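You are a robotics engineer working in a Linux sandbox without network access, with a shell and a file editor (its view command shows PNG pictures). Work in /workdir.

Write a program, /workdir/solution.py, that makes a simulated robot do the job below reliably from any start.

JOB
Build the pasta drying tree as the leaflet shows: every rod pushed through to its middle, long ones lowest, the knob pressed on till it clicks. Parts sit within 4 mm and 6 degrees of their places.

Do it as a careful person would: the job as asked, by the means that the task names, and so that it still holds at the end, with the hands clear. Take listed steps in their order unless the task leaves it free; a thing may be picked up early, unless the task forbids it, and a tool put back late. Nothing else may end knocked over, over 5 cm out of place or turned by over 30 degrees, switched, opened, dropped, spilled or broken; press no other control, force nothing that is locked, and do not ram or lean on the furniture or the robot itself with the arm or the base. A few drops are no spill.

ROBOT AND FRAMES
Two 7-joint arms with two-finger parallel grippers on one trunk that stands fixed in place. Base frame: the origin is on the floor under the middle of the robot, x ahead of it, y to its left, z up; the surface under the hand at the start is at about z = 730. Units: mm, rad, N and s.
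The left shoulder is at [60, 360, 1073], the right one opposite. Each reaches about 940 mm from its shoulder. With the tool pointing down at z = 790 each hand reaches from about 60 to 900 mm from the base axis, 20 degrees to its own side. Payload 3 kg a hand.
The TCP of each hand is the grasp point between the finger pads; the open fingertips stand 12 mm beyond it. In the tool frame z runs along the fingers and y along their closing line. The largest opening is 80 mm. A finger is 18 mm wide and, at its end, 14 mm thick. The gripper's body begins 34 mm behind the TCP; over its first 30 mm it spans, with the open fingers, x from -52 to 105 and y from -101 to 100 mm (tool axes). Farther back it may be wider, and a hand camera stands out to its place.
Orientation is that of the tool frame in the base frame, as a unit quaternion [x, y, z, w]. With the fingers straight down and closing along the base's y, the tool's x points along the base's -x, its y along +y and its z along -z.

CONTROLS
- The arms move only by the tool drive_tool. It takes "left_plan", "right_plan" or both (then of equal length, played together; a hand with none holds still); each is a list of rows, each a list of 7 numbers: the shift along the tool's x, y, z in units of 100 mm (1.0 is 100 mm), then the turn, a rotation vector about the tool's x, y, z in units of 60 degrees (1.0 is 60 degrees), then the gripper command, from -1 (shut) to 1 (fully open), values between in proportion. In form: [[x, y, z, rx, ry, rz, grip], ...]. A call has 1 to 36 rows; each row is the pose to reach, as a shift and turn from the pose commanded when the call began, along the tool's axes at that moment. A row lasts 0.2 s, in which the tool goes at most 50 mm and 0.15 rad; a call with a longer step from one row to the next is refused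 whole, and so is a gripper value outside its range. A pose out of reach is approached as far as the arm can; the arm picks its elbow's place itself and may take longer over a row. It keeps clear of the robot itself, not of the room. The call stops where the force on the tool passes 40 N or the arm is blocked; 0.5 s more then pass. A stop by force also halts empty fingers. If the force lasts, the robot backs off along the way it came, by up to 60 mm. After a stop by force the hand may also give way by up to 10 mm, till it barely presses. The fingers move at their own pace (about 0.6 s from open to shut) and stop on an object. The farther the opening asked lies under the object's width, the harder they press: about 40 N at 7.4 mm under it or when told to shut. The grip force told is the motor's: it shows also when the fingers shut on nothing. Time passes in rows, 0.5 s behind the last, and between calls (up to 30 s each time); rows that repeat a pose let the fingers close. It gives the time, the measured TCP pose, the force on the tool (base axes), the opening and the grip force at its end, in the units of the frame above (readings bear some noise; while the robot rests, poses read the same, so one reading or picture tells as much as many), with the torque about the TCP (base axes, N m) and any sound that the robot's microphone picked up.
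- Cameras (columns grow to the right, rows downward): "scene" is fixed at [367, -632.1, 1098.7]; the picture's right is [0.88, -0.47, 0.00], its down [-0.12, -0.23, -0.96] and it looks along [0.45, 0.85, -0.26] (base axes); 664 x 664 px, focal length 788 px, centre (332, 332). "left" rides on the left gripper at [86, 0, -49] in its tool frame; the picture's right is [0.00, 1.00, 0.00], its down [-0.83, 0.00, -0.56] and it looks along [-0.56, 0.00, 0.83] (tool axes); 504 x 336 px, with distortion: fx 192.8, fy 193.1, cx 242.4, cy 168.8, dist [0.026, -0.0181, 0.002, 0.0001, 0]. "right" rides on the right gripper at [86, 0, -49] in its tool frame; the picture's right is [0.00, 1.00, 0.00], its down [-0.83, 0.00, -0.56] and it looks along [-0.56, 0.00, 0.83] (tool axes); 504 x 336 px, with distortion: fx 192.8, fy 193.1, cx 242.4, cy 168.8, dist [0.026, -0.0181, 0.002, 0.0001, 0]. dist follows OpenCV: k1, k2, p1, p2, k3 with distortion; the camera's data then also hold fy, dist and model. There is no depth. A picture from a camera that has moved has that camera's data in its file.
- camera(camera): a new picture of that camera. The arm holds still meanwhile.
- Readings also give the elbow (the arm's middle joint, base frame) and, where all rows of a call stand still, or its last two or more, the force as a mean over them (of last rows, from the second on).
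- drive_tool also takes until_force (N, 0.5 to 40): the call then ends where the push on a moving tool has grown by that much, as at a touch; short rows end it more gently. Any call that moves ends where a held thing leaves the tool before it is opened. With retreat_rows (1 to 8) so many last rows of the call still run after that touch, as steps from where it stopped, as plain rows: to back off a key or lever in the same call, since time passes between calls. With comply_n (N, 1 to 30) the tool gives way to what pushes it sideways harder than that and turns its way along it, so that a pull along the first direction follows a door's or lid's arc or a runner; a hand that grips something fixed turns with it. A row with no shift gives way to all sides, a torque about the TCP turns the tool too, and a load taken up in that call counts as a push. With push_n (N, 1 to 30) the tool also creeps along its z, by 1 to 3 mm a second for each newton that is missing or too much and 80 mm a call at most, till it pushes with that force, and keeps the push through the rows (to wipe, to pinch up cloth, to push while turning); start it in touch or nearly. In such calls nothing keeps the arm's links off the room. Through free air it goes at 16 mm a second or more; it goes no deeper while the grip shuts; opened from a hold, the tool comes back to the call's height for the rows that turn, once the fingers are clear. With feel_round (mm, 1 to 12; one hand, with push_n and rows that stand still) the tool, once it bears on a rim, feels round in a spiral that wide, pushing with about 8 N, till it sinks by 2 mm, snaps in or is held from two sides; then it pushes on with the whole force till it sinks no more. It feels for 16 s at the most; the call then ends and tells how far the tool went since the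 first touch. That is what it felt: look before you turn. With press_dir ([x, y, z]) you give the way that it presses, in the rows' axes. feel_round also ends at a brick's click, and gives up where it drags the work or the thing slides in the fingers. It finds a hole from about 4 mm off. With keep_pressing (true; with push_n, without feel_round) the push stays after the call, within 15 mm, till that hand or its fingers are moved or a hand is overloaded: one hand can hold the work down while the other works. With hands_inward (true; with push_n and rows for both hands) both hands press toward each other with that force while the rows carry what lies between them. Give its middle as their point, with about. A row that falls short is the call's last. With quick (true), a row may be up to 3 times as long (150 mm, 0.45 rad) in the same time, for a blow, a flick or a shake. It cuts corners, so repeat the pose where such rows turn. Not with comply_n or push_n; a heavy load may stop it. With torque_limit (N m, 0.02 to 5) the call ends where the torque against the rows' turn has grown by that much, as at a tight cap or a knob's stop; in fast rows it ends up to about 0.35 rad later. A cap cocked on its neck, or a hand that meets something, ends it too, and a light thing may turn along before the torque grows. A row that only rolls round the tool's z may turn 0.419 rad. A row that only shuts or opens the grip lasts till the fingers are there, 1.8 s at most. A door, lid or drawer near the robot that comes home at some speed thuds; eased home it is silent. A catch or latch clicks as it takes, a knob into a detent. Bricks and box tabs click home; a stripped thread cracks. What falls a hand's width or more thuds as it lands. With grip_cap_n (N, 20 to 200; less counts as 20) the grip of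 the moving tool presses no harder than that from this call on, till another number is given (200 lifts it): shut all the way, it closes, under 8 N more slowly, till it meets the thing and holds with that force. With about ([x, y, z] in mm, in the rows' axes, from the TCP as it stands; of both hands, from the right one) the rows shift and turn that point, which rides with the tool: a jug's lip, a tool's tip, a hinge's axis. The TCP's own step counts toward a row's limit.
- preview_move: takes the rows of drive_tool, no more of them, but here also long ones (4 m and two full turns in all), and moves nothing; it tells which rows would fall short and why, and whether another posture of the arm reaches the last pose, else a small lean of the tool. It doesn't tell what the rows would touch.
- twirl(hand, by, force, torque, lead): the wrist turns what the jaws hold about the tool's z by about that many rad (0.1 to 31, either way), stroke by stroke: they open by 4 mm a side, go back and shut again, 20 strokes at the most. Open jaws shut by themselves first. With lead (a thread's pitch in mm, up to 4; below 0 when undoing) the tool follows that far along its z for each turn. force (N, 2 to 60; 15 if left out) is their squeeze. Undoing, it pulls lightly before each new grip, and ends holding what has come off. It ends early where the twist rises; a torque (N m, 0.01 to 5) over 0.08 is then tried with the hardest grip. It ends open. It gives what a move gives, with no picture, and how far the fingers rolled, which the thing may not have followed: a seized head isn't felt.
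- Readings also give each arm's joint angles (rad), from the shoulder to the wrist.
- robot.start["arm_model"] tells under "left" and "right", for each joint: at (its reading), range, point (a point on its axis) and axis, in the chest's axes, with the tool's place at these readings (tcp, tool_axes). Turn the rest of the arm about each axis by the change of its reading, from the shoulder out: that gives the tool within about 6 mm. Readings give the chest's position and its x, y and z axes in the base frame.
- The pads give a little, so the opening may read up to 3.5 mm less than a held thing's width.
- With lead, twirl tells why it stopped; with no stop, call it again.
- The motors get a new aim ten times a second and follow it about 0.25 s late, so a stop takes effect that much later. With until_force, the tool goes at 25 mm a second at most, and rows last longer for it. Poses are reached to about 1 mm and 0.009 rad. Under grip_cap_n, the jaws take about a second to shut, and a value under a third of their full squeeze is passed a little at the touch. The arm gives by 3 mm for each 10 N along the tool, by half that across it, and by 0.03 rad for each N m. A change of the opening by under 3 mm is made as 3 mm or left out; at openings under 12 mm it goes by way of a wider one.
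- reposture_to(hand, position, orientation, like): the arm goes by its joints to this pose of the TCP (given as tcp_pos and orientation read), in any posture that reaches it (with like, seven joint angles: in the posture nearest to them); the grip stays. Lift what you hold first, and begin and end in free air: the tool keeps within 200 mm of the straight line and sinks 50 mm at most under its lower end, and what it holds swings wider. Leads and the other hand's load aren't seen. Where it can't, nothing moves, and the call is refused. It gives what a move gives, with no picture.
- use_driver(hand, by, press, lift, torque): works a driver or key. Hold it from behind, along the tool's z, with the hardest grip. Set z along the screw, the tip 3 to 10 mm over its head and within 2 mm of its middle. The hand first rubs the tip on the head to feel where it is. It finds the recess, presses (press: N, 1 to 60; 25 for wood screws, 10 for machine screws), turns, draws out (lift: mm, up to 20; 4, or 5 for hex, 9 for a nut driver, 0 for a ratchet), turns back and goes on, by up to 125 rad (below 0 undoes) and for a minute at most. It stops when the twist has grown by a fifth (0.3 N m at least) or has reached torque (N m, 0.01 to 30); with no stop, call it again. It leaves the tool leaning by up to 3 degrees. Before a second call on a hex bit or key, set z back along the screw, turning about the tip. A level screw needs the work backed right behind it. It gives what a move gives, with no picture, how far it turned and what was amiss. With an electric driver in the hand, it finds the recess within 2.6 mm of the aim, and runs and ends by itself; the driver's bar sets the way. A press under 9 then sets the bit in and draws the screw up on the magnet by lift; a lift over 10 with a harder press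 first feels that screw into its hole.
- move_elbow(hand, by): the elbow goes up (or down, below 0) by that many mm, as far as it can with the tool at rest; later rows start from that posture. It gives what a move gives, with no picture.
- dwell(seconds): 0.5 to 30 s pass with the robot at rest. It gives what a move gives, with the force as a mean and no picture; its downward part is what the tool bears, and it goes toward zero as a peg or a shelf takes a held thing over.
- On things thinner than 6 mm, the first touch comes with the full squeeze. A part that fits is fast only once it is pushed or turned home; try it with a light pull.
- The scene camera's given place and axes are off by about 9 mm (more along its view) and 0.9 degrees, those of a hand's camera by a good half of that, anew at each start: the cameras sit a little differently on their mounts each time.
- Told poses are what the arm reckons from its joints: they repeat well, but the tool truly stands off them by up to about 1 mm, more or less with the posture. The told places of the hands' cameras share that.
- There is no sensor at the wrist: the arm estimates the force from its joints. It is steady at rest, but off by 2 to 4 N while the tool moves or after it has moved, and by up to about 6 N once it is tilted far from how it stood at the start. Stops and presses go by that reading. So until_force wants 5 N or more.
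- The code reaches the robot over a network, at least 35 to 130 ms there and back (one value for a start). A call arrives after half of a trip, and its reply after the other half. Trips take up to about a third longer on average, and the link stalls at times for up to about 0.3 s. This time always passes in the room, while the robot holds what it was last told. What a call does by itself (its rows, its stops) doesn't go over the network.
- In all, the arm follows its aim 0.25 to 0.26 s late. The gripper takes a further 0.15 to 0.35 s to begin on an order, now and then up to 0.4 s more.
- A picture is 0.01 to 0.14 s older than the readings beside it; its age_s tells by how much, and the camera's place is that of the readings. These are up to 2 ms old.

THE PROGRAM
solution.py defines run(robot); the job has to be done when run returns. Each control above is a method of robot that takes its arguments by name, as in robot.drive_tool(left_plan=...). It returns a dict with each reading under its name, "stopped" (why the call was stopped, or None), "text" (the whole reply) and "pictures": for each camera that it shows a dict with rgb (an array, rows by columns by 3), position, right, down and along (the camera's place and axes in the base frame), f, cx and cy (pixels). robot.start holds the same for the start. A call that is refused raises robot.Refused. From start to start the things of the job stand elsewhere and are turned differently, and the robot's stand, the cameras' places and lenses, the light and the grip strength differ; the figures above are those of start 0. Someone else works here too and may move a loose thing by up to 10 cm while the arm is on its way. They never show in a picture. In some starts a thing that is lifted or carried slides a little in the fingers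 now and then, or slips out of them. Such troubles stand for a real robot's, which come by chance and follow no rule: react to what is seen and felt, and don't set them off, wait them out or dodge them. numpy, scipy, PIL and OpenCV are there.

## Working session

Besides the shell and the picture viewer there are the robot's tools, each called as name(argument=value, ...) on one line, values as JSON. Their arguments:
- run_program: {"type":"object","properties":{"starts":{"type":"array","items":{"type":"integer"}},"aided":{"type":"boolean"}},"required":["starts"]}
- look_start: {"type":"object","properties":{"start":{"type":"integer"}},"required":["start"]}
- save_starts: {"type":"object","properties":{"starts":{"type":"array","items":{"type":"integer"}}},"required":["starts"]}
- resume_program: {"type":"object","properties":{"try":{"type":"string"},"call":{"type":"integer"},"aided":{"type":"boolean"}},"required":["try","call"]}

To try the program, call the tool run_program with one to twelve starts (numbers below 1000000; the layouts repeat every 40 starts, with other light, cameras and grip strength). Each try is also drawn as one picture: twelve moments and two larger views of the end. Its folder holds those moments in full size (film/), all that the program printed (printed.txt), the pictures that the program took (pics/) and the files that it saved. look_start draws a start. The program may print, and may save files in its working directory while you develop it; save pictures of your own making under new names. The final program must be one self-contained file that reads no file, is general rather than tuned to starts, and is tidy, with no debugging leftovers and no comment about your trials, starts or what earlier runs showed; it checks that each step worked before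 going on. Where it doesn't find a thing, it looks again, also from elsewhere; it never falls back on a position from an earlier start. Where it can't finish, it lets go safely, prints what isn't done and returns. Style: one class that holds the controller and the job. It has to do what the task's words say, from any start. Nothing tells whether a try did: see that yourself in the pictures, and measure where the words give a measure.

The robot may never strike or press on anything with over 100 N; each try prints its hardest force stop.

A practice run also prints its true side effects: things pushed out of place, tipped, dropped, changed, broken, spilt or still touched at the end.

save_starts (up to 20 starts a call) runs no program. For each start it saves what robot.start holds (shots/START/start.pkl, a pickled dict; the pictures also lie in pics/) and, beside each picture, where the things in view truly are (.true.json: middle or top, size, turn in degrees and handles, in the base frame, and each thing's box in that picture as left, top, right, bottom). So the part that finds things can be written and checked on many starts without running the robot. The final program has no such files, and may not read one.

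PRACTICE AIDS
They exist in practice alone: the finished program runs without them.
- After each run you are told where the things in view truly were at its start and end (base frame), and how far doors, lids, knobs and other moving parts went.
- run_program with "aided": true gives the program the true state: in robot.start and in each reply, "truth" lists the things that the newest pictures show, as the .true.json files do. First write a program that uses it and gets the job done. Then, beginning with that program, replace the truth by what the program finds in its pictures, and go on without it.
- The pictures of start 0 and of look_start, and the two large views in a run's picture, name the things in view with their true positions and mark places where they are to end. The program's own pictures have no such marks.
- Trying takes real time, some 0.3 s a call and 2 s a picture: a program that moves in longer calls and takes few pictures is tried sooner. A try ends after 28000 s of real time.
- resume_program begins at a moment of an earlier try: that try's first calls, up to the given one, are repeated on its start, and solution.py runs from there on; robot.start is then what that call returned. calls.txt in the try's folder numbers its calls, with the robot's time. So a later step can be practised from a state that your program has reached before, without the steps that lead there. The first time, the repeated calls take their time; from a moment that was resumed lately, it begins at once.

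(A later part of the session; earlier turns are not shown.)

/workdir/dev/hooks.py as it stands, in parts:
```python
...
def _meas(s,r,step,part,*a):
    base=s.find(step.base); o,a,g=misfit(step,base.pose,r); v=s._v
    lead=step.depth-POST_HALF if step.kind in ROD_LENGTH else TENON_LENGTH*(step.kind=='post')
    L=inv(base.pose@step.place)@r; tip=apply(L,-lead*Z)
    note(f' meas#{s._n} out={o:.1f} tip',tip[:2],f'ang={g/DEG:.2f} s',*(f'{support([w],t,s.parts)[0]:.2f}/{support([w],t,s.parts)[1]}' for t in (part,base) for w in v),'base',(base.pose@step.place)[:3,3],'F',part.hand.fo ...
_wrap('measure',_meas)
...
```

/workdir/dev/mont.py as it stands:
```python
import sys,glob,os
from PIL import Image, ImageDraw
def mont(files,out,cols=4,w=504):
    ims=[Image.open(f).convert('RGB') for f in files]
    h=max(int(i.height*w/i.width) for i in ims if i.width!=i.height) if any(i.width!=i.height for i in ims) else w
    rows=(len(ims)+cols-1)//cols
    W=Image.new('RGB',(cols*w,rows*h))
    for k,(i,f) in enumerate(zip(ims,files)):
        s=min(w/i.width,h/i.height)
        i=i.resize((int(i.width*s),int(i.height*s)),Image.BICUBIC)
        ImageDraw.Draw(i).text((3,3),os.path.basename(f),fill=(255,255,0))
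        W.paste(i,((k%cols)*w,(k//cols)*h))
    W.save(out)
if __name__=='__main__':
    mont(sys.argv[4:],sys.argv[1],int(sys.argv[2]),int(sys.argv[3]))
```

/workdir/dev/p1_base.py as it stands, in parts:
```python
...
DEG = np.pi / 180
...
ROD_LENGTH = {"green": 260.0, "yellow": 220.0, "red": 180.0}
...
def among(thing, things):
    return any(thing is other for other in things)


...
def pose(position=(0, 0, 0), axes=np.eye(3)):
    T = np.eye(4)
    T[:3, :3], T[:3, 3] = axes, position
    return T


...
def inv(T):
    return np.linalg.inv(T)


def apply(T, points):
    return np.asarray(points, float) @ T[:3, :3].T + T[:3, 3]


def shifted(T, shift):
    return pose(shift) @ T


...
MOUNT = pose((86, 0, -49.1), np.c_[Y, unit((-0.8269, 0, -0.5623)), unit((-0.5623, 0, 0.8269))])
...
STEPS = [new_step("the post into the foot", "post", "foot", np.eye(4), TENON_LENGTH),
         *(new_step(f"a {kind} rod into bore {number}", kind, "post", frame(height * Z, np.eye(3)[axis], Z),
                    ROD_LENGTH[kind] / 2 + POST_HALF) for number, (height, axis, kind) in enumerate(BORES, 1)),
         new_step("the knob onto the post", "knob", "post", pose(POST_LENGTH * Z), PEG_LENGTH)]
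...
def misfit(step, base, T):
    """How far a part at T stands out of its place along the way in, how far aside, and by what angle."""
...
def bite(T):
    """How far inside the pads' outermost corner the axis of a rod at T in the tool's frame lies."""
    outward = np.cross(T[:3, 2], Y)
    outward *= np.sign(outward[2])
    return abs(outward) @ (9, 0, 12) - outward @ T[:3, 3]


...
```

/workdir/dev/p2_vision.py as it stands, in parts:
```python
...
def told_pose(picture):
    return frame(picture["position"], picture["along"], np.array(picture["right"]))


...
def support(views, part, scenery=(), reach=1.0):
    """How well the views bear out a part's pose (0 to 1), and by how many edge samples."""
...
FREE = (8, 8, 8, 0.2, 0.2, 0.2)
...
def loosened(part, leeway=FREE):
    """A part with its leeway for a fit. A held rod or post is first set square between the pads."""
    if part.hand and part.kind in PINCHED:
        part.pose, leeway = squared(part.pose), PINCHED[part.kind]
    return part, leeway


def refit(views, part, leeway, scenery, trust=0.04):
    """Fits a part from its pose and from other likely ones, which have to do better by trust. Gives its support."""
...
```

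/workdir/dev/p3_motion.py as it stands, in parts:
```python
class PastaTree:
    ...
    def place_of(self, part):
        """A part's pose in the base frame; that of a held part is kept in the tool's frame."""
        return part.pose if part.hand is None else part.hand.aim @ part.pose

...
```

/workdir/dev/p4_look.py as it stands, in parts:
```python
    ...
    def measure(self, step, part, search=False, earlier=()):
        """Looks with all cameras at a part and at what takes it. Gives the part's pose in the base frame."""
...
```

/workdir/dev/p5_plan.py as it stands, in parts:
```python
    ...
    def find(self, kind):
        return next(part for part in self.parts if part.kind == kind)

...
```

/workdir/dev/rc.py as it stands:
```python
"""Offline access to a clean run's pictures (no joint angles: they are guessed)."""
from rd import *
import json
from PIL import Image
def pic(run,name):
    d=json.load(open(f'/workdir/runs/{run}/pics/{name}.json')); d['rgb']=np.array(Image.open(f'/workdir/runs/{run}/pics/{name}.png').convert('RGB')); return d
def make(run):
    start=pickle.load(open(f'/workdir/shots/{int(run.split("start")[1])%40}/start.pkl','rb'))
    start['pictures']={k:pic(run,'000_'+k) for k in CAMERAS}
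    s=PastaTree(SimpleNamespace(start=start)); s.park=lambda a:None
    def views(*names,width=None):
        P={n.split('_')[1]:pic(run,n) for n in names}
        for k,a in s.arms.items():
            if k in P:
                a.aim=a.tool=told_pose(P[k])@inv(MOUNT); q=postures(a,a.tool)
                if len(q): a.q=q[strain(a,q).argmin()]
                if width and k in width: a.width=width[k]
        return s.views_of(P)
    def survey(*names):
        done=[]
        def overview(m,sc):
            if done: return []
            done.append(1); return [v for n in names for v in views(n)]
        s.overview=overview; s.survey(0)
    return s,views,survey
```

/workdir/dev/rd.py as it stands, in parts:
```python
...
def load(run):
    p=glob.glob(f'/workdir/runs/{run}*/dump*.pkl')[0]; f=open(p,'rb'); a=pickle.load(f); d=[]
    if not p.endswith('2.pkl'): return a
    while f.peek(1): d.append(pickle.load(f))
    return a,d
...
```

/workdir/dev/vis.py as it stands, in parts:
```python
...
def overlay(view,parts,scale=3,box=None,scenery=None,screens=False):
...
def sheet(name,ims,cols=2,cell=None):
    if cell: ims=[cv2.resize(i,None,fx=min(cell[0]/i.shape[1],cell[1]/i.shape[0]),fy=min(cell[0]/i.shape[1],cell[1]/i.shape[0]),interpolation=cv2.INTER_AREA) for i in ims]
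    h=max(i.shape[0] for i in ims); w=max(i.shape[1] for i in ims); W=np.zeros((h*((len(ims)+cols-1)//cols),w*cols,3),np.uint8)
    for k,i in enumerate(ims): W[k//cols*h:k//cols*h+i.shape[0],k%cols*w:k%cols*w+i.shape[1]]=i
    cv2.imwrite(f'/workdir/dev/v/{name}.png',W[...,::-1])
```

View /workdir/dev/v/m.png

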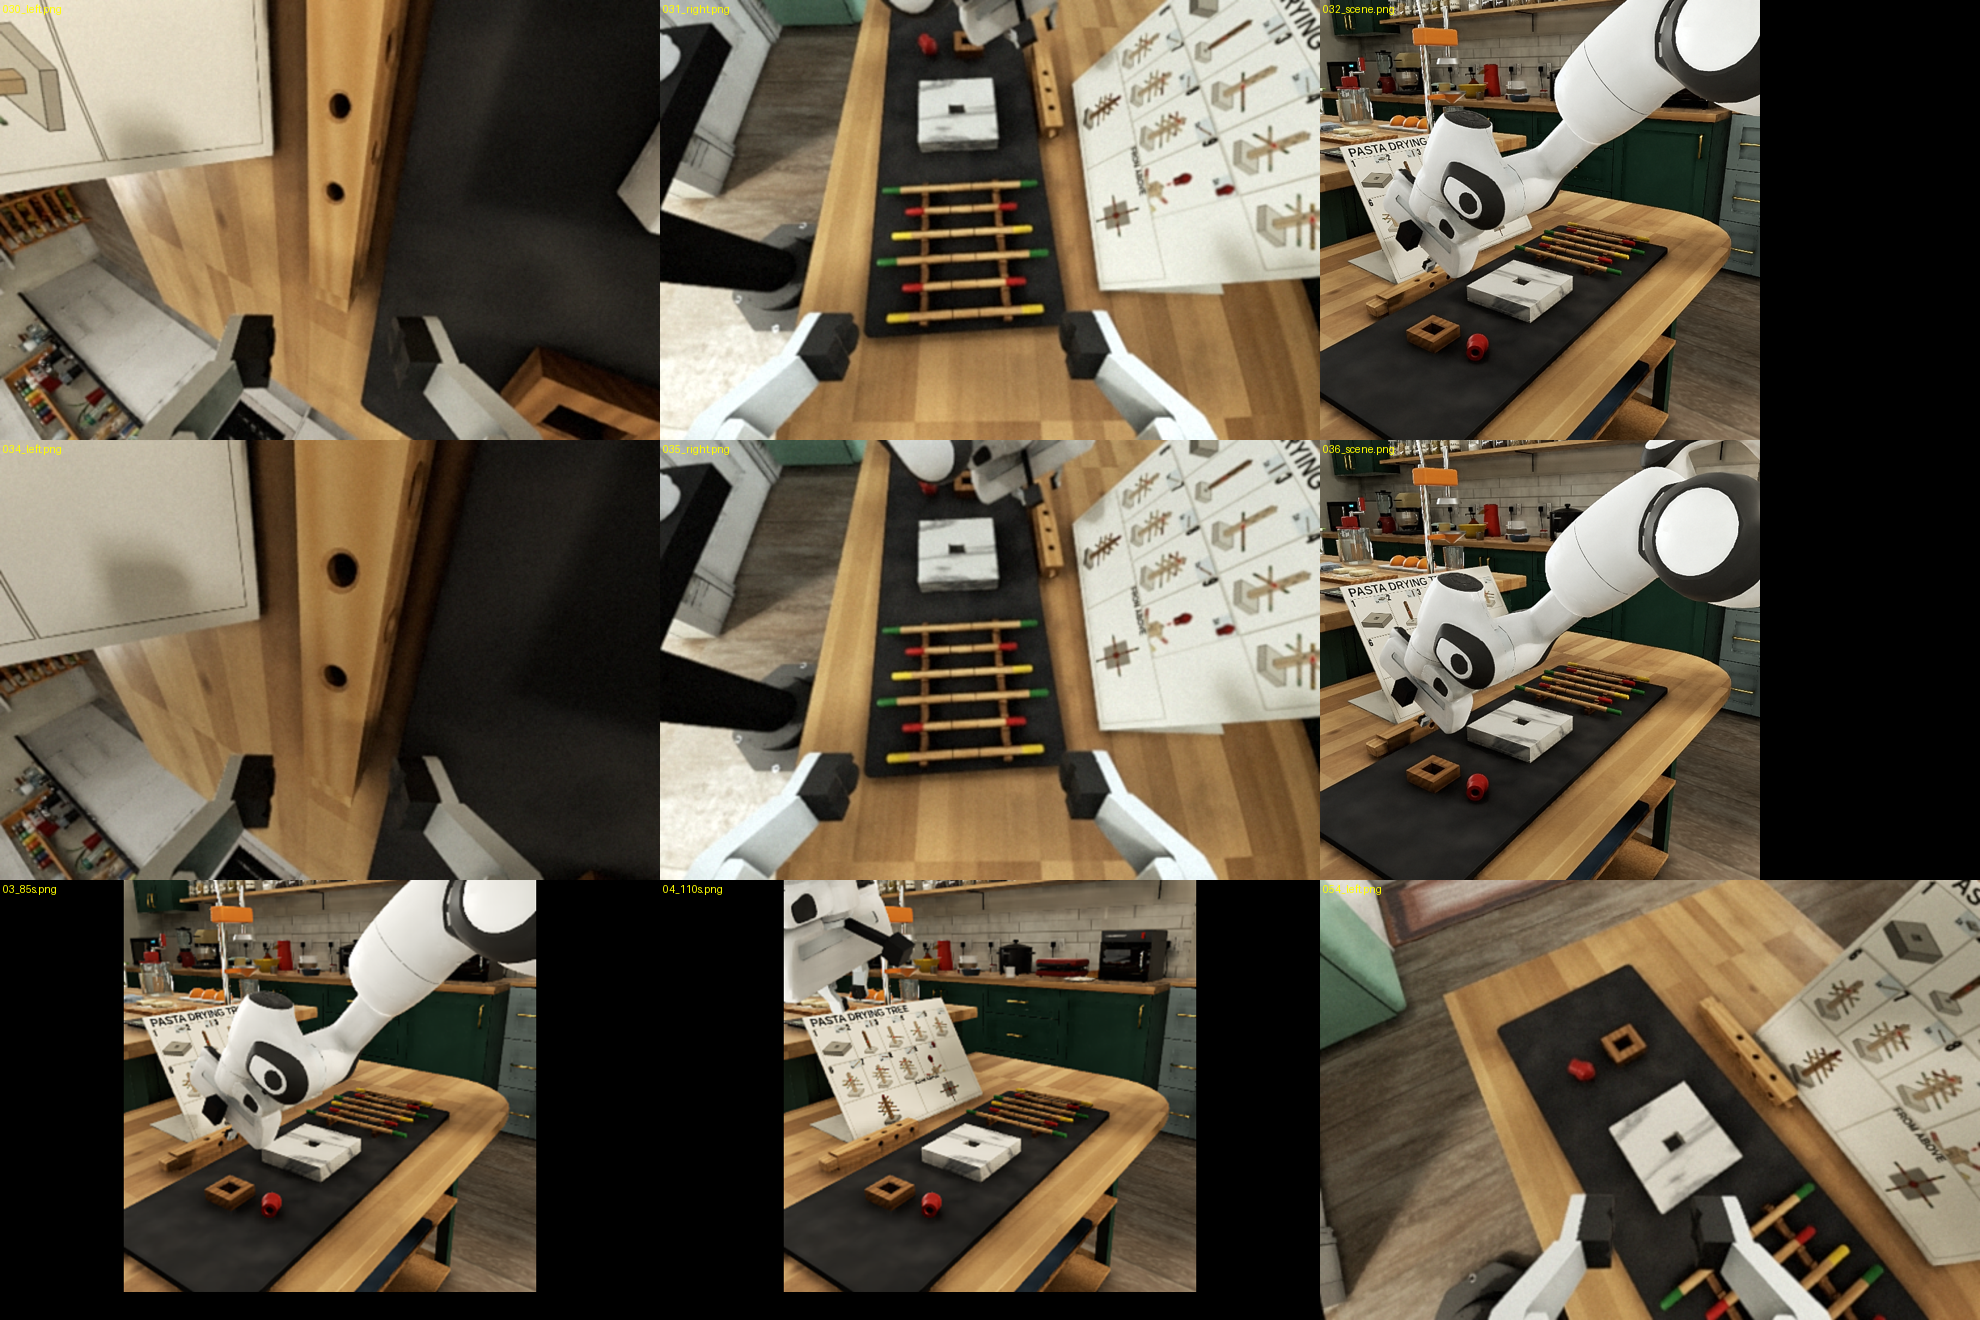

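View /workdir/runs/050_start367/film.png

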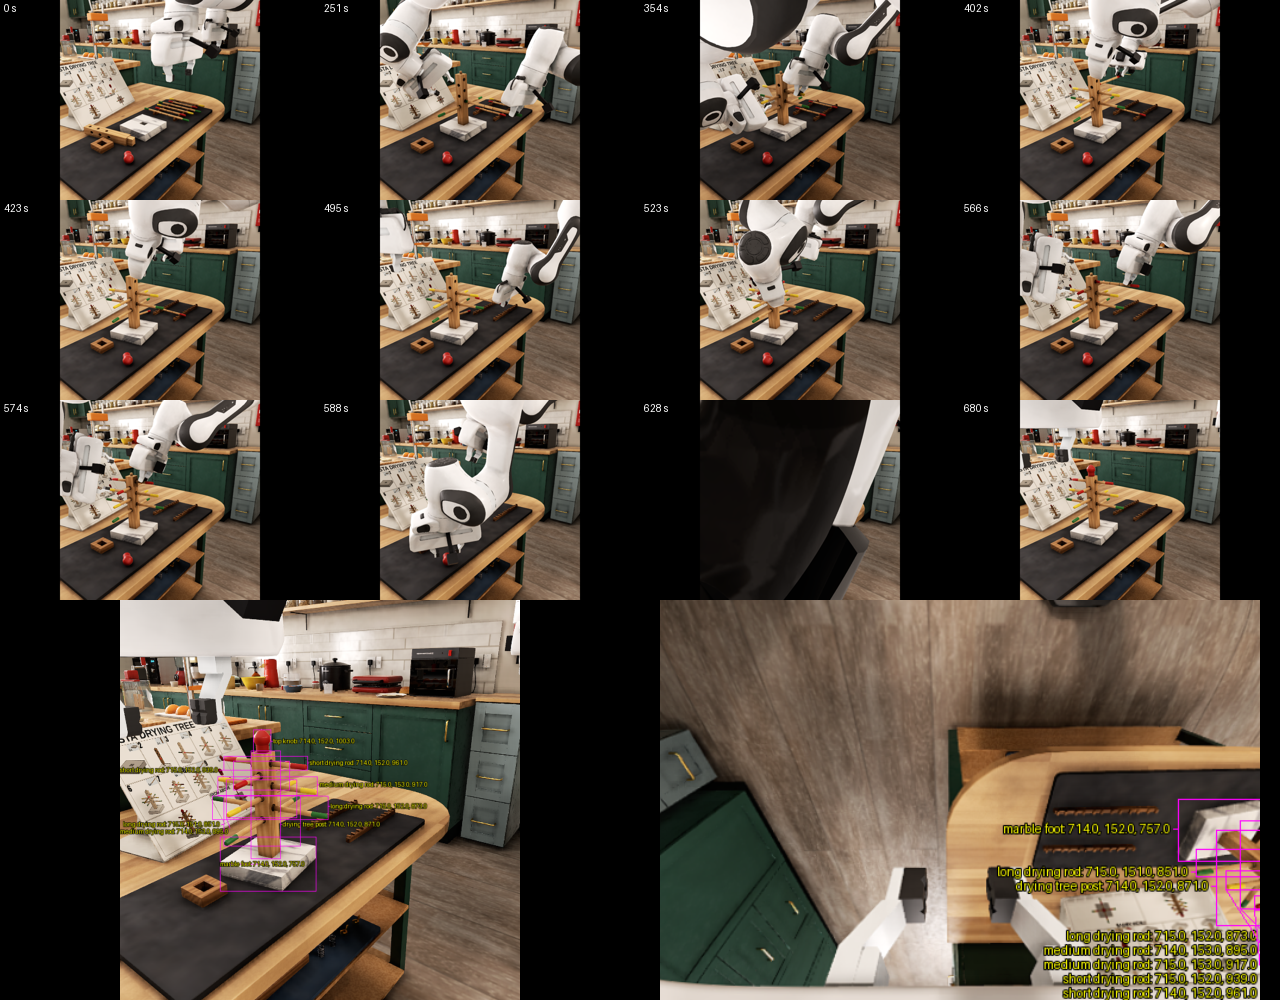

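```bash
cd /workdir; awk '{printf "%s:%s:%s ", $1,$2,substr($4,1,3)}' runs/050_start367/calls.txt | cut -c1-3800; echo; ls runs/050_start367/pics | grep png | head -120 | tr '\n' ' '
```

```text
1:3.1:rep 2:4.5:rep 3:4.6:cam 4:6.5:rep 5:8.6:rep 6:10.8:rep 7:10.9:cam 8:14.0:rep 9:16.8:rep 10:16.9:cam 11:19.7:rep 12:22.3:rep 13:22.4:cam 14:25.0:rep 15:25.1:cam 16:28.1:rep 17:30.3:rep 18:30.4:cam 19:30.5:cam 20:60.4:dri 21:63.0:rep 22:63.0:cam 23:63.1:cam 24:63.2:cam 25:66.6:dri 26:66.7:cam 27:66.8:cam 28:66.9:cam 29:70.2:dri 30:72.1:dri 31:73.7:dri 32:73.8:cam 33:73.9:cam 34:74.0:cam 35:78.3:rep 36:80.7:rep 37:83.2:rep 38:86.2:rep 39:88.9:rep 40:89.0:cam 41:89.1:cam 42:89.2:cam 43:93.8:dri 44:93.8:cam 45:93.9:cam 46:94.0:cam 47:95.4:dri 48:95.5:cam 49:95.6:cam 50:95.7:cam 51:97.2:dri 52:97.3:cam 53:97.4:cam 54:97.5:cam 55:99.9:dri 56:101.8:dri 57:101.8:cam 58:102.0:cam 59:102.1:cam 60:104.3:dri 61:106.6:rep 62:108.8:rep 63:111.3:rep 64:113.9:rep 65:114.0:cam 66:114.0:cam 67:114.2:cam 68:116.6:dri 69:116.7:cam 70:116.8:cam 71:116.8:cam 72:119.3:dri 73:120.7:dri 74:122.3:dri 75:122.3:cam 76:122.4:cam 77:122.5:cam 78:125.8:rep 79:127.8:rep 80:129.1:rep 81:131.3:rep 82:133.2:rep 83:135.0:rep 84:135.1:cam 85:135.2:cam 86:135.3:cam 87:138.1:dri 88:138.2:cam 89:138.3:cam 90:138.4:cam 91:139.4:dri 92:139.5:cam 93:139.6:cam 94:139.7:cam 95:141.2:dri 96:141.3:cam 97:141.4:cam 98:141.5:cam 99:142.6:dri 100:142.6:cam 101:142.8:cam 102:142.8:cam 103:144.7:dri 104:144.8:cam 105:144.9:cam 106:145.0:cam 107:147.3:dri 108:147.4:cam 109:147.5:cam 110:147.6:cam 111:149.9:dri 112:150.0:cam 113:150.1:cam 114:150.2:cam 115:152.5:dri 116:152.6:cam 117:152.7:cam 118:152.8:cam 119:154.4:dri 120:156.2:dri 121:156.3:cam 122:156.4:cam 123:156.5:cam 124:157.9:dri 125:161.1:rep 126:161.2:cam 127:161.3:cam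 128:161.4:cam 129:163.8:dri 130:163.9:cam 131:163.9:cam 132:164.1:cam 133:166.4:dri 134:167.8:dri 135:169.4:dri 136:170.4:dri 137:171.8:dri 138:173.6:dri 139:174.6:dri 140:176.0:dri 141:177.8:dri 142:179.9:rep 143:182.1:rep 144:185.0:rep 145:186.8:rep 146:189.1:rep 147:189.2:cam 148:192.2:rep 149:194.2:rep 150:196.2:rep 151:196.3:cam 152:199.4:rep 153:202.1:rep 154:202.2:cam 155:205.5:rep 156:207.8:rep 157:207.9:cam 158:210.4:rep 159:210.5:cam 160:213.3:rep 161:216.4:rep 162:216.5:cam 163:216.6:cam 164:225.3:dri 165:226.8:rep 166:228.3:rep 167:228.4:cam 168:228.5:cam 169:228.6:cam 170:231.0:dri 171:231.1:cam 172:231.2:cam 173:231.3:cam 174:233.7:dri 175:235.1:dri 176:236.7:dri 177:236.8:cam 178:236.9:cam 179:237.0:cam 180:240.1:rep 181:241.1:rep 182:242.2:rep 183:244.7:rep 184:244.8:cam 185:244.8:cam 186:244.9:cam 187:247.7:dri 188:247.8:cam 189:247.9:cam 190:248.0:cam 191:249.5:dri 192:249.6:cam 193:249.7:cam 194:249.8:cam 195:250.9:dri 196:251.0:cam 197:251.1:cam 198:251.2:cam 199:253.1:dri 200:253.2:cam 201:253.3:cam 202:253.4:cam 203:255.7:dri 204:255.8:cam 205:255.9:cam 206:256.0:cam 207:258.3:dri 208:258.4:cam 209:258.5:cam 210:258.6:cam 211:260.9:dri 212:261.0:cam 213:261.1:cam 214:261.2:cam 215:262.9:dri 216:264.7:dri 217:264.8:cam 218:264.9:cam 219:265.0:cam 220:266.6:dri 221:268.3:rep 222:268.4:cam 223:268.5:cam 224:268.6:cam 225:271.0:dri 226:271.1:cam 227:271.2:cam 228:271.3:cam 229:273.8:dri 230:275.4:dri 231:277.0:dri 232:277.1:cam 233:277.1:cam 234:277.2:cam 235:280.4:rep 236:283.0:rep 237:285.4:rep 238:287.1:rep 239:289.7:rep 240:291.4:rep 241:291.4:cam 242:291.6:cam 243:291.6:cam 244:294.6:dri 245:294.8:cam 246:294.9:cam 247:295.0:cam 248:296.5:dri 249:296.6:cam 250:296.7:cam 251:296.8:cam 252:298.0:dri 253:298.1:cam 254:298.2:cam 255:298.3:cam 256:300.2:dri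 257:300.3:cam 258:300.4:cam 259:300.5:cam 260:302.8:dri 261:302.9:cam 262:303.0:cam 263:303.1:cam 264:305.4:dri 265:305.5:cam 266:305.6:cam 267:305.7:cam 268:307.3:dri 269:307.4:cam 270:307.5:cam 271:307.6:cam 272:309.4:dri 273:311.2:dri 274:311.3:cam 275:311.4:cam 276:311.5:cam 277:312.9:dri 278:316.1:rep 279:316.2:cam 280:316.3:cam 281:316.4:cam 282:318.8:dri 283:318.9:cam 284:31

000_left.png 000_right.png 000_scene.png 003_left.png 008_left.png 012_left.png 016_right.png 019_right.png 023_right.png 024_scene.png 028_left.png 029_right.png 030_scene.png 032_left.png 033_right.png 034_scene.png 039_left.png 040_right.png 041_scene.png 049_left.png 050_right.png 051_scene.png 053_left.png 054_right.png 055_scene.png 057_left.png 058_right.png 059_scene.png 061_left.png 062_right.png 063_scene.png 066_left.png 067_right.png 068_scene.png 075_right.png 076_left.png 077_scene.png 079_right.png 080_left.png 081_scene.png 085_left.png 086_right.png 087_scene.png 095_left.png 096_right.png 097_scene.png 099_left.png 100_right.png 101_scene.png 103_left.png 104_right.png 105_scene.png 107_left.png 108_right.png 109_scene.png 111_left.png 112_right.png 113_scene.png 115_left.png 116_right.png 117_scene.png 119_left.png 120_right.png 121_scene.png 123_left.png 124_right.png 125_scene.png 127_left.png 128_right.png 129_scene.png 132_left.png 133_right.png 134_scene.png 137_right.png 138_left.png 139_scene.png 141_right.png 142_left.png 143_scene.png 160_left.png 165_left.png 168_left.png 172_right.png 174_right.png 177_right.png 178_scene.png 183_right.png 184_left.png 185_scene.png 187_right.png 188_left.png 189_scene.png 193_left.png 194_right.png 195_scene.png 200_left.png 201_right.png 202_scene.png 204_left.png 205_right.png 206_scene.png 208_left.png 209_right.png 210_scene.png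 212_left.png 213_right.png 214_scene.png 216_left.png 217_right.png 218_scene.png 220_left.png 221_right.png 222_scene.png 224_left.png 225_right.png 226_scene.png 228_left.png 229_right.png 230_scene.png 233_left.png 
```

```bash
cd /workdir; awk '$1>=262 && $1<=400 {printf "%s:%s:%s ", $1,$2,substr($4,1,3)}' runs/050_start367/calls.txt; echo; ls runs/050_start367/pics | grep scene.png | sed 's/_scene.png//' | tr '\n' ' '; cat > dev/t51.py <<'E'
import json,sys,glob,numpy as np,os
np.set_printoptions(precision=1,suppress=True)
from rd import *
R=sys.argv[1]
for f in sorted(glob.glob(f'/workdir/runs/{R}/pics/*_{sys.argv[2]}.json')):
    n=int(os.path.basename(f).split('_')[0])
    if int(sys.argv[3])<=n<=int(sys.argv[4]):
        T=told_pose(json.load(open(f)))@inv(MOUNT); print(n,T[:3,3],T[:3,2],T[:3,1])
E
cd dev; python3 t51.py 050_start367 right 235 370
```

```text
262:303.0:cam 263:303.1:cam 264:305.4:dri 265:305.5:cam 266:305.6:cam 267:305.7:cam 268:307.3:dri 269:307.4:cam 270:307.5:cam 271:307.6:cam 272:309.4:dri 273:311.2:dri 274:311.3:cam 275:311.4:cam 276:311.5:cam 277:312.9:dri 278:316.1:rep 279:316.2:cam 280:316.3:cam 281:316.4:cam 282:318.8:dri 283:318.9:cam 284:319.0:cam 285:319.1:cam 286:321.5:dri 287:322.9:dri 288:324.5:dri 289:324.6:cam 290:324.6:cam 291:324.8:cam 292:328.3:rep 293:329.9:rep 294:331.6:rep 295:332.6:rep 296:333.8:rep 297:336.0:rep 298:338.7:rep 299:338.8:cam 300:338.9:cam 301:339.0:cam 302:341.8:dri 303:342.0:cam 304:342.1:cam 305:342.1:cam 306:343.6:dri 307:343.8:cam 308:343.8:cam 309:343.9:cam 310:345.0:dri 311:345.1:cam 312:345.2:cam 313:345.3:cam 314:347.2:dri 315:347.3:cam 316:347.4:cam 317:347.5:cam 318:349.8:dri 319:349.9:cam 320:349.9:cam 321:350.1:cam 322:352.4:dri 323:352.5:cam 324:352.6:cam 325:352.7:cam 326:354.2:dri 327:354.3:cam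 328:354.4:cam 329:354.5:cam 330:356.2:dri 331:358.0:dri 332:358.1:cam 333:358.2:cam 334:358.3:cam 335:359.7:dri 336:362.1:rep 337:362.1:cam 338:362.3:cam 339:362.4:cam 340:365.5:dri 341:365.6:cam 342:365.7:cam 343:365.8:cam 344:368.2:dri 345:369.6:dri 346:371.2:dri 347:371.3:cam 348:371.4:cam 349:371.4:cam 350:374.6:rep 351:376.8:rep 352:379.1:rep 353:380.9:rep 354:383.3:rep 355:383.4:cam 356:383.5:cam 357:383.6:cam 358:387.9:dri 359:388.0:cam 360:388.1:cam 361:388.2:cam 362:389.5:dri 363:389.6:cam 364:389.7:cam 365:389.8:cam 366:391.3:dri 367:391.4:cam 368:391.4:cam 369:391.5:cam 370:392.8:dri 371:392.9:cam 372:393.0:cam 373:393.1:cam 374:395.0:dri 375:395.1:cam 376:395.1:cam 377:395.2:cam 378:398.6:cam 379:398.7:cam 380:398.8:cam 381:401.9:dri 382:401.9:cam 383:402.1:cam 384:402.1:cam 385:403.2:dri 386:403.3:cam 387:403.4:cam 388:403.5:cam 389:404.8:dri 390:404.9:cam 391:405.0:cam 392:405.1:cam 393:408.5:cam 394:408.6:cam 395:408.7:cam 396:410.9:dri 397:411.0:cam 398:411.0:cam 399:411.1:cam 400:412.2:dri 
000 024 030 034 041 051 055 059 063 068 077 081 087 097 101 105 109 113 117 121 125 129 134 139 143 178 185 189 195 202 206 210 214 218 222 226 230 235 240 244 250 259 263 267 271 275 279 283 287 292 297 301 307 317 321 325 329 333 337 341 345 350 355 359 365 373 377 381 385 389 393 396 400 404 408 411 415 419 423 426 430 434 439 469 475 479 485 492 496 500 504 508 512 516 521 528 532 538 549 553 557 561 565 569 573 578 585 589 607 611 615 624 648 238 [ 608.05 -248.81  840.26] [ 0.27  0.   -0.96] [-0.02  1.   -0.  ]
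242 [ 619.63 -246.32  801.5 ] [ 0.27  0.   -0.96] [-0.02  1.   -0.  ]
249 [ 631.32 -246.77  817.03] [ 0.26  0.   -0.96] [-0.02  1.   -0.  ]
258 [ 711.68 -128.33  898.55] [-0.    0.27 -0.96] [-1.   -0.02 -0.  ]
262 [ 712.16 -106.17  898.87] [-0.01  0.27 -0.96] [-1.   -0.03 -0.  ]
266 [712.02 -92.17 899.35] [-0.01  0.27 -0.96] [-1.   -0.03 -0.  ]
270 [711.86 -86.17 899.46] [-0.01  0.27 -0.96] [-1.   -0.03 -0.  ]
274 [711.17 -62.76 898.29] [-0.01  0.27 -0.96] [-1.   -0.03 -0.  ]
278 [711.09 -26.87 898.67] [-0.01  0.27 -0.96] [-1.   -0.03 -0.  ]
282 [709.5    8.92 899.04] [-0.01  0.27 -0.96] [-1.   -0.03 -0.  ]
286 [710.02  25.44 898.8 ] [-0.01  0.27 -0.96] [-1.   -0.03 -0.  ]
291 [710.04   4.23 976.16] [-0.01  0.27 -0.96] [-1.   -0.03 -0.  ]
295 [ 607.29 -128.71  838.96] [ 0.26  0.01 -0.97] [-0.02  1.   -0.  ]
299 [ 616.89 -127.62  801.16] [ 0.26  0.01 -0.97] [-0.02  1.   -0.  ]
306 [ 626.86 -126.83  817.77] [ 0.26  0.   -0.97] [-0.02  1.   -0.  ]
316 [467.88 103.33 920.68] [ 0.26  0.25 -0.93] [-0.02  0.97  0.25]
320 [490.3  102.4  921.07] [ 0.25  0.26 -0.93] [-0.03  0.97  0.26]
324 [503.82 102.57 920.91] [ 0.25  0.26 -0.93] [-0.03  0.97  0.26]
328 [510.49 101.85 921.94] [ 0.25  0.26 -0.93] [-0.03  0.97  0.26]
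332 [534.81 103.19 921.4 ] [ 0.25  0.26 -0.93] [-0.03  0.97  0.26]
336 [570.7  103.69 921.68] [ 0.25  0.26 -0.93] [-0.03  0.97  0.26]
340 [606.19 104.62 921.45] [ 0.25  0.26 -0.93] [-0.03  0.97  0.26]
344 [622.2  104.61 921.19] [ 0.25  0.26 -0.93] [-0.03  0.97  0.26]
349 [603.12  84.37 995.82] [ 0.25  0.26 -0.93] [-0.03  0.97  0.26]
353 [ 607.69 -208.9   841.9 ] [ 0.26  0.01 -0.97] [-0.02  1.   -0.  ]
357 [ 617.9  -207.52  804.21] [ 0.26  0.01 -0.97] [-0.02  1.   -0.  ]
364 [ 629.15 -207.1   820.78] [ 0.26  0.   -0.97] [-0.02  1.   -0.  ]
```

```bash
cd /workdir/dev; python3 t51.py 050_start367 right 370 440; awk '$1>=400 && $1<=430 {printf "%s:%s:%s ", $1,$2,substr($4,1,3)}' ../runs/050_start367/calls.txt; R=../runs/050_start367/pics; python3 mont.py v/m.png 3 660 $R/375_left.png $R/376_right.png $R/377_scene.png $R/387_left.png $R/388_right.png $R/389_scene.png $R/391_left.png $R/392_right.png $R/393_scene.png $R/402_left.png $R/403_right.png $R/404_scene.png
```

```text
372 [ 710.97 -111.77  946.32] [-0.01  0.26 -0.97] [-1.   -0.02  0.  ]
376 [711.88 -92.96 950.99] [-0.01  0.6  -0.8 ] [-1.   -0.02 -0.  ]
380 [711.21 -94.48 951.64] [-0.01  0.63 -0.78] [-1.   -0.02 -0.  ]
384 [711.   -79.97 950.94] [-0.01  0.63 -0.78] [-1.   -0.02 -0.  ]
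388 [711.24 -72.04 951.59] [-0.01  0.63 -0.78] [-1.   -0.02 -0.  ]
392 [711.4  -48.72 951.92] [-0.01  0.63 -0.78] [-1.   -0.01 -0.  ]
395 [711.41 -48.53 951.99] [-0.01  0.63 -0.78] [-1.   -0.01 -0.  ]
399 [738.5  -47.84 952.25] [-0.08  0.6  -0.79] [-0.99 -0.14 -0.  ]
403 [740.45 -47.88 951.89] [-0.09  0.61 -0.79] [-0.99 -0.15 -0.  ]
407 [740.16 -38.74 951.82] [-0.08  0.6  -0.79] [-0.99 -0.14 -0.01]
410 [740.11 -38.64 951.81] [-0.08  0.6  -0.79] [-0.99 -0.14 -0.01]
414 [749.18 -38.7  951.49] [-0.11  0.59 -0.8 ] [-0.98 -0.19 -0.01]
418 [749.12 -39.27 951.68] [-0.11  0.59 -0.8 ] [-0.98 -0.19 -0.01]
422 [747.02 -30.13 952.29] [-0.11  0.59 -0.8 ] [-0.98 -0.19 -0.01]
425 [747.07 -30.14 952.31] [-0.11  0.59 -0.8 ] [-0.98 -0.19 -0.01]
429 [752.04 -28.5  951.71] [-0.13  0.58 -0.8 ] [-0.98 -0.22 -0.  ]
433 [752.31 -26.4  952.45] [-0.12  0.58 -0.81] [-0.98 -0.21 -0.  ]
438 [ 761.01  -69.99 1016.63] [-0.12  0.58 -0.81] [-0.98 -0.21 -0.  ]
400:412.2:dri 401:412.4:cam 402:412.5:cam 403:412.6:cam 404:413.8:dri 405:413.9:cam 406:414.0:cam 407:414.1:cam 408:414.5:cam 409:414.6:cam 410:414.7:cam 411:416.7:dri 412:416.8:cam 413:416.9:cam 414:417.0:cam 415:418.1:dri 416:418.3:cam 417:418.4:cam 418:418.5:cam 419:421.0:dri 420:422.8:dri 421:422.9:cam 422:423.0:cam 423:423.1:cam 424:426.8:dri 425:428.2:dri 426:430.2:dri 427:431.1:dri 428:432.6:dri 429:434.4:dri 430:436.5:rep 
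```

View /workdir/dev/v/m.png

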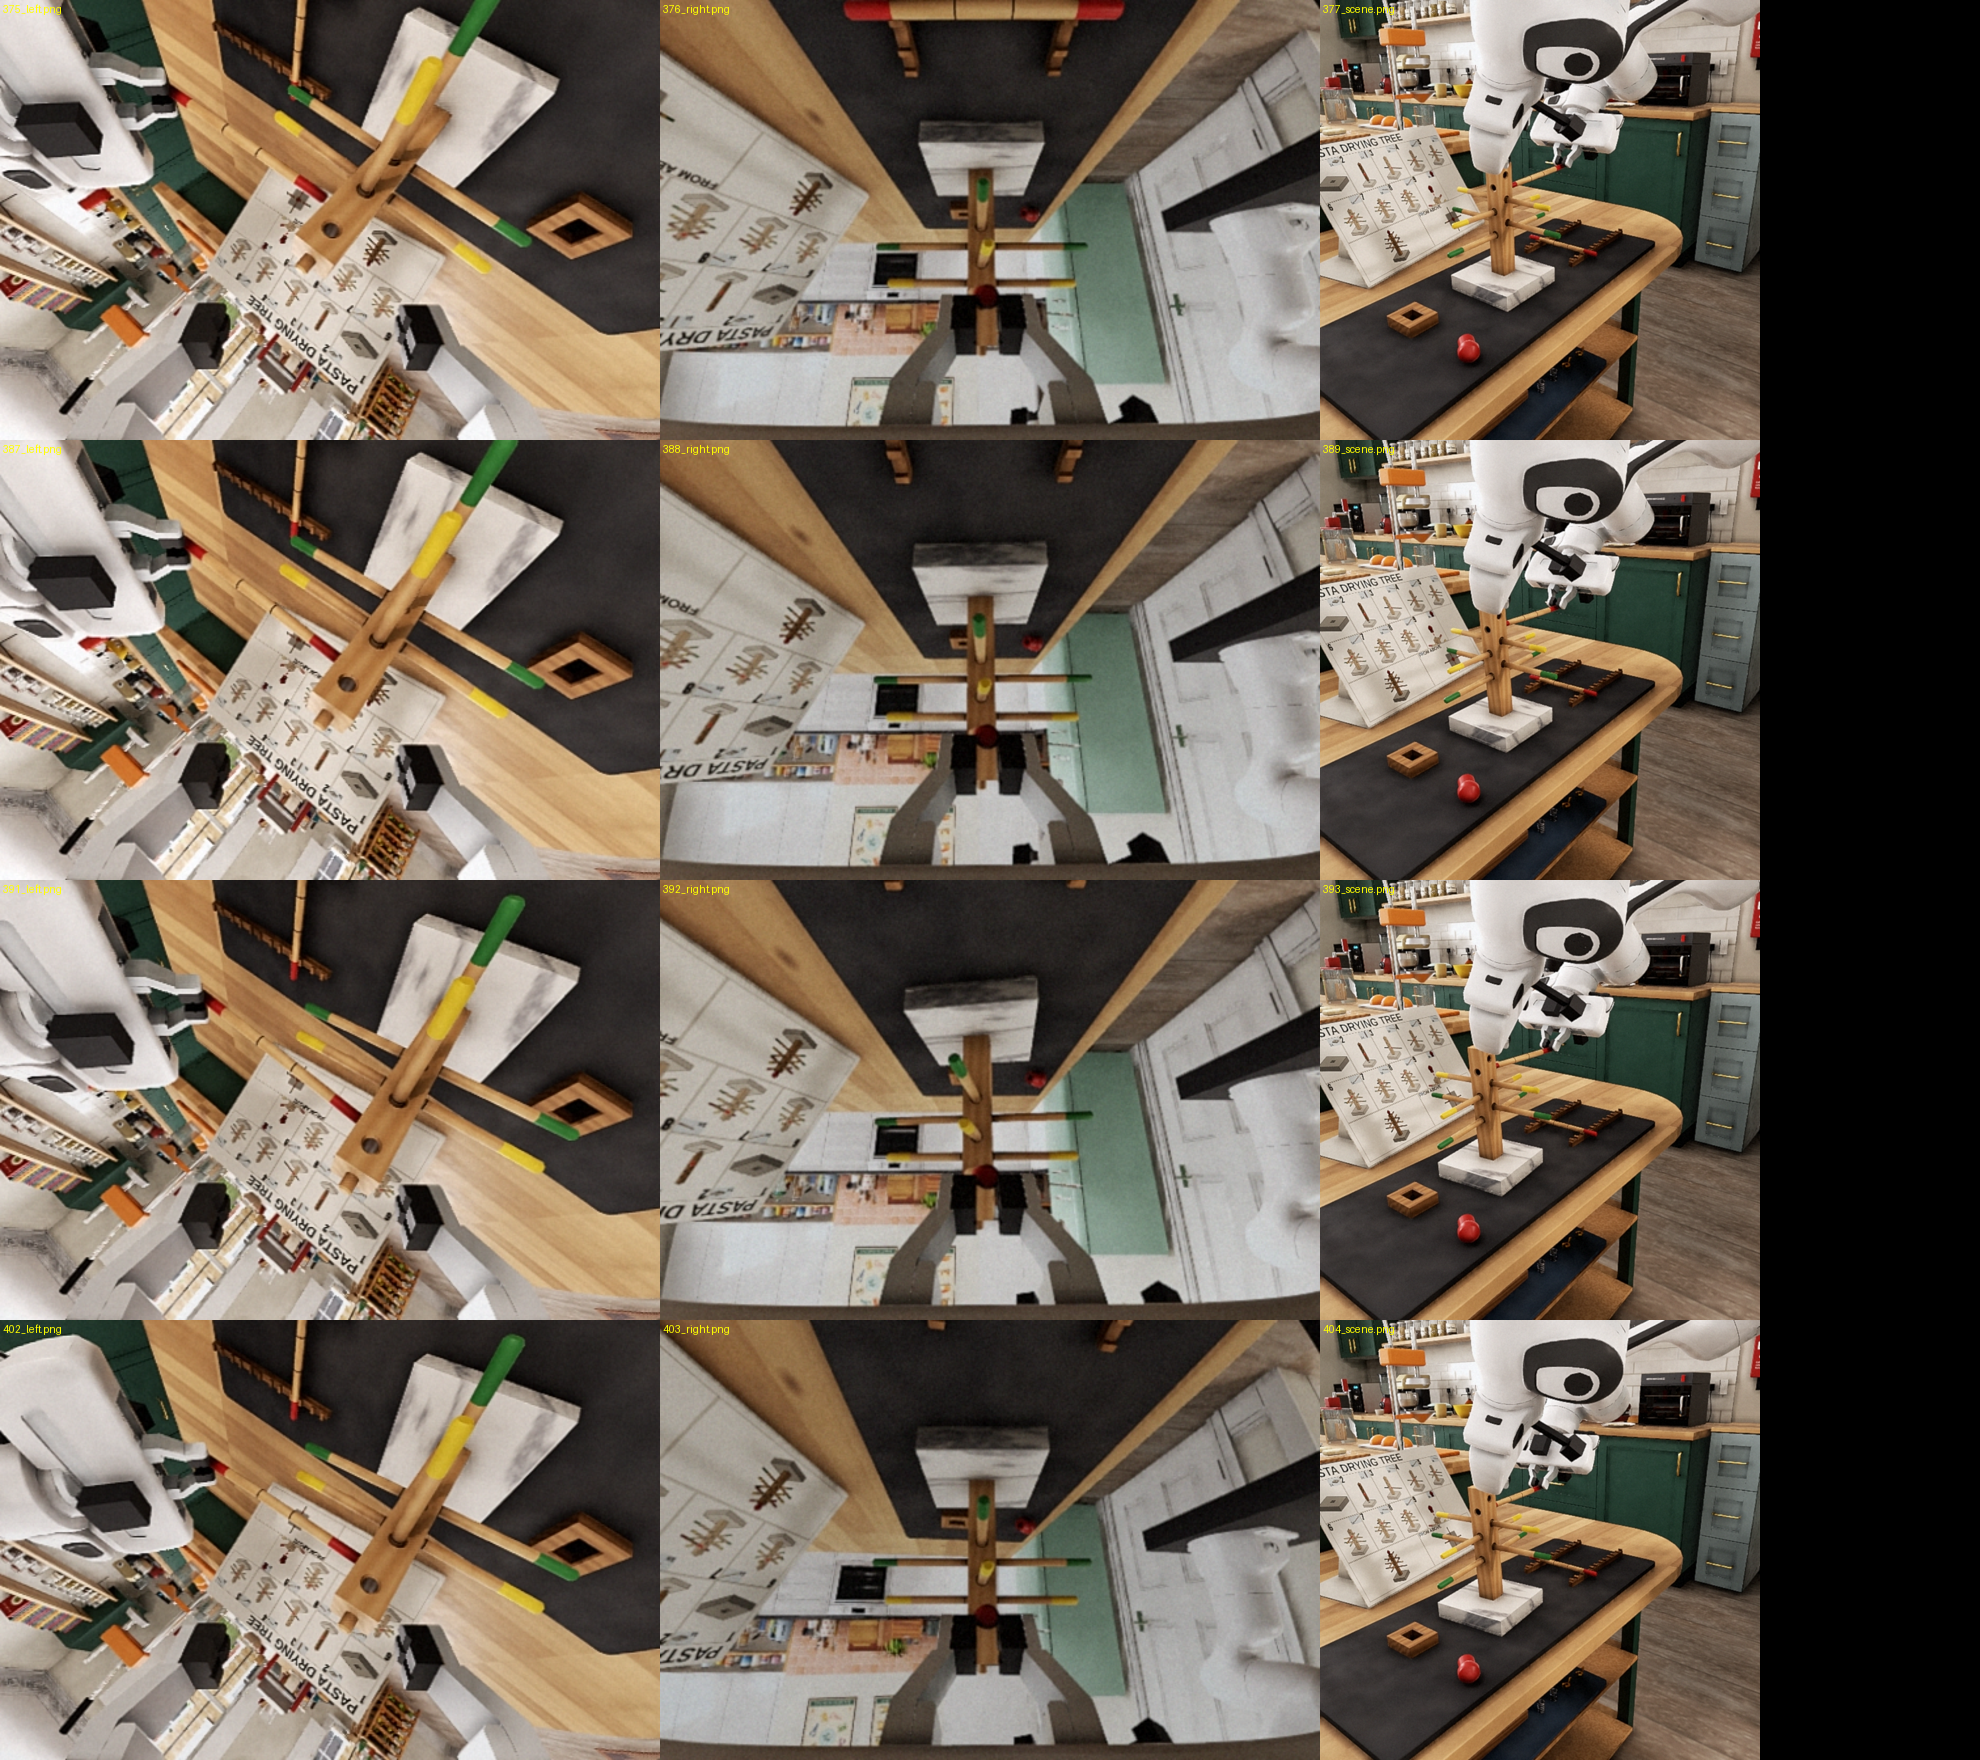

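```bash
cd /workdir/dev; cat > t52.py <<'E'
from rc import *
run='050_start367'
s,views,survey=make(run)
survey('003_left','008_left','012_left','016_right','019_right','023_right','024_scene')
foot,post=s.find('foot'),s.find('post')
post.pose=foot.pose.copy()
rods=[p for p in s.parts if p.kind in ROD_LENGTH]
used=[]
for st in STEPS[1:5]:
    p=next(r for r in rods if r.kind==st.kind and not among(r,used)); used.append(p); p.pose=foot.pose@st.place
red=min((r for r in rods if r.kind=='red'),key=lambda r:r.pose[1,3])
arm=s.arms['right']; step=STEPS[5]
V=views('357_right'); arm.aim=arm.tool=shifted(told_pose(pic(run,'364_right'))@inv(MOUNT),-55*Z)
red.pose=inv(arm.aim)@red.pose; red.hand=arm; arm.held=red; loosened(red)
ims=[]
def show(names,search):
    V=views(*names,width={'right':9}); s.look=lambda *a:V
    try: r=s.measure(step,red,search)
    except Setback as e: print('fail',e); r=s.place_of(red)
    o,a,g=misfit(step,post.pose,r); L=inv(post.pose@step.place)@r; sg=np.sign(o); tip=apply(L,-sg*np.sign(L[2,2])*90*Z)
    print(names[0],f'out={o:.1f} tip',tip[:2],'dir',L[:2,2]*np.sign(L[2,2])*sg/DEG,'bite %.1f'%bite(red.pose),'held',red.pose[:3,3],red.pose[:3,2],'foot',foot.pose[:2,3],'%.1f'%(np.arctan2(foot.pose[1,0],foot.pose[0,0])/DEG),'lean',post.pose[:2,2]/DEG,[round(support([v],red,s.parts)[0],2) for v in V])
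    return V
V=views('363_left','364_right','365_scene',width={'right':9}); print(refit(V,red,FREE,s.parts),bite(red.pose),red.pose[:3,3],red.pose[:3,2])
for n in (372,376,380,384,388,392,395,399,403,407,410,414,418,422,425,429,433):
    V=show((f'{n-1}_left',f'{n}_right',f'{n+1}_scene'),n in(372,376,395))
    if n in (380,388,392): ims+=[overlay(v,[p for p in s.parts if p.kind not in('board','leaflet')],2,scenery=s.parts) for v in V[:2]]
sheet('m',ims,2,(1000,667))
E
python3 t52.py
```

```text
0.32186175018755464 7.704872954979009 [-82.12  -0.01  28.57] [ 0.97  0.   -0.26]
371_left out=-141.0 tip [-70.75  -0.41] dir [21.28 -0.18] bite 3.7 held [-64.78   0.08  62.89] [ 0.8  0.  -0.6] foot [707.7  108.77] 1.1 lean [-0.01 -0.08] [np.float64(0.39), np.float64(0.32), np.float64(0.5)]
375_left out=-110.7 tip [-6.79  1.02] dir [ 2.08 -0.12] bite 3.7 held [-63.53   0.15  66.08] [ 0.78  0.   -0.63] foot [707.52 108.73] 1.1 lean [-0.12  0.01] [np.float64(0.41), np.float64(0.34), np.float64(0.6)]
379_left out=-112.9 tip [-0.07  0.18] dir [ 0.13 -0.12] bite 3.7 held [-62.21   0.14  65.41] [ 0.77  0.   -0.63] foot [707.58 108.53] 1.1 lean [-0.04 -0.  ] [np.float64(0.42), np.float64(0.36), np.float64(0.6)]
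383_left out=-103.9 tip [-0.55  0.54] dir [-2.05 -0.04] bite 3.7 held [-63.26   0.24  65.42] [ 0.78  0.   -0.63] foot [707.44 108.65] 1.1 lean [0.05 1.91] [np.float64(0.45), np.float64(0.36), np.float64(0.59)]
387_left out=-96.0 tip [ 0.   -0.05] dir [-0.07 -0.4 ] bite 3.8 held [-62.58   0.21  65.11] [ 0.78  0.   -0.63] foot [708.41 112.72] 2.4 lean [0.12 0.15] [np.float64(0.44), np.float64(0.35), np.float64(0.59)]
391_left out=-101.7 tip [ 2.36 -3.73] dir [-3.93 -5.5 ] bite 3.3 held [-63.44   0.1   64.2 ] [ 0.79  0.   -0.61] foot [712.71 135.36] 8.1 lean [-0.36  2.91] [np.float64(0.47), np.float64(0.32), np.float64(0.55)]
394_left out=-101.7 tip [ 2.67 -3.95] dir [-4.16 -7.46] bite 3.2 held [-63.3    0.07  63.9 ] [ 0.79  0.   -0.61] foot [712.97 135.09] 8.2 lean [-0.43  2.98] [np.float64(0.49), np.float64(0.34), np.float64(0.56)]
398_left out=-103.8 tip [ 0.61 -0.17] dir [-3.02 -0.28] bite 3.8 held [-64.13   0.29  63.34] [ 0.79  0.   -0.61] foot [713.02 135.32] 8.2 lean [-0.36  2.77] [np.float64(0.53), np.float64(0.36), np.float64(0.56)]
402_left out=-104.2 tip [-0.23  1.31] dir [-2.85 -0.14] bite 3.8 held [-63.61   0.33  63.22] [ 0.79  0.   -0.61] foot [713.06 135.24] 8.2 lean [-0.39  2.7 ] [np.float64(0.53), np.float64(0.36), np.float64(0.56)]
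406_left out=-103.7 tip [0.38 0.03] dir [-3.17 -2.83] bite 3.8 held [-63.91   0.29  63.11] [ 0.79  0.   -0.61] foot [714.28 144.04] 10.8 lean [-0.59  2.83] [np.float64(0.55), np.float64(0.38), np.float64(0.51)]
409_left out=-103.7 tip [ 0.42 -0.08] dir [-3.22 -2.87] bite 3.8 held [-63.69   0.29  62.83] [ 0.79  0.   -0.61] foot [714.4 143.6] 10.8 lean [-0.62  2.84] [np.float64(0.55), np.float64(0.39), np.float64(0.51)]
413_left out=-104.2 tip [-0.25  0.95] dir [-2.71 -0.25] bite 3.8 held [-64.07   0.33  62.53] [ 0.8  0.  -0.6] foot [714.41 143.6 ] 10.8 lean [-0.6   2.47] [np.float64(0.56), np.float64(0.39), np.float64(0.51)]
417_left out=-104.1 tip [-0.17  0.76] dir [-2.48 -0.06] bite 3.8 held [-64.33   0.36  62.72] [ 0.8  0.  -0.6] foot [714.33 143.77] 10.8 lean [-0.76  2.25] [np.float64(0.54), np.float64(0.39), np.float64(0.5)]
421_left out=-100.5 tip [ 0.74 -0.87] dir [-2.43 -0.2 ] bite 3.9 held [-63.67   0.28  61.81] [ 0.8  0.  -0.6] foot [713.64 149.82] 12.3 lean [-0.63  2.23] [np.float64(0.55), np.float64(0.4), np.float64(0.47)]
424_left out=-103.8 tip [ 0.71 -0.66] dir [-3.01 -1.38] bite 3.9 held [-64.08   0.24  62.05] [ 0.8  0.  -0.6] foot [713.79 151.05] 12.3 lean [-0.9   2.66] [np.float64(0.53), np.float64(0.4), np.float64(0.48)]
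428_left out=-104.1 tip [0.17 0.22] dir [-3.28 -0.15] bite 3.8 held [-64.67   0.29  61.43] [ 0.81  0.   -0.59] foot [713.69 151.41] 12.3 lean [-0.87  2.83] [np.float64(0.55), np.float64(0.38), np.float64(0.47)]
432_left out=-104.0 tip [-0.21  0.76] dir [-2.96 -0.43] bite 3.8 held [-64.53   0.31  61.35] [ 0.81  0.   -0.59] foot [713.79 153.01] 12.8 lean [-0.88  2.83] [np.float64(0.52), np.float64(0.38), np.float64(0.46)]
```

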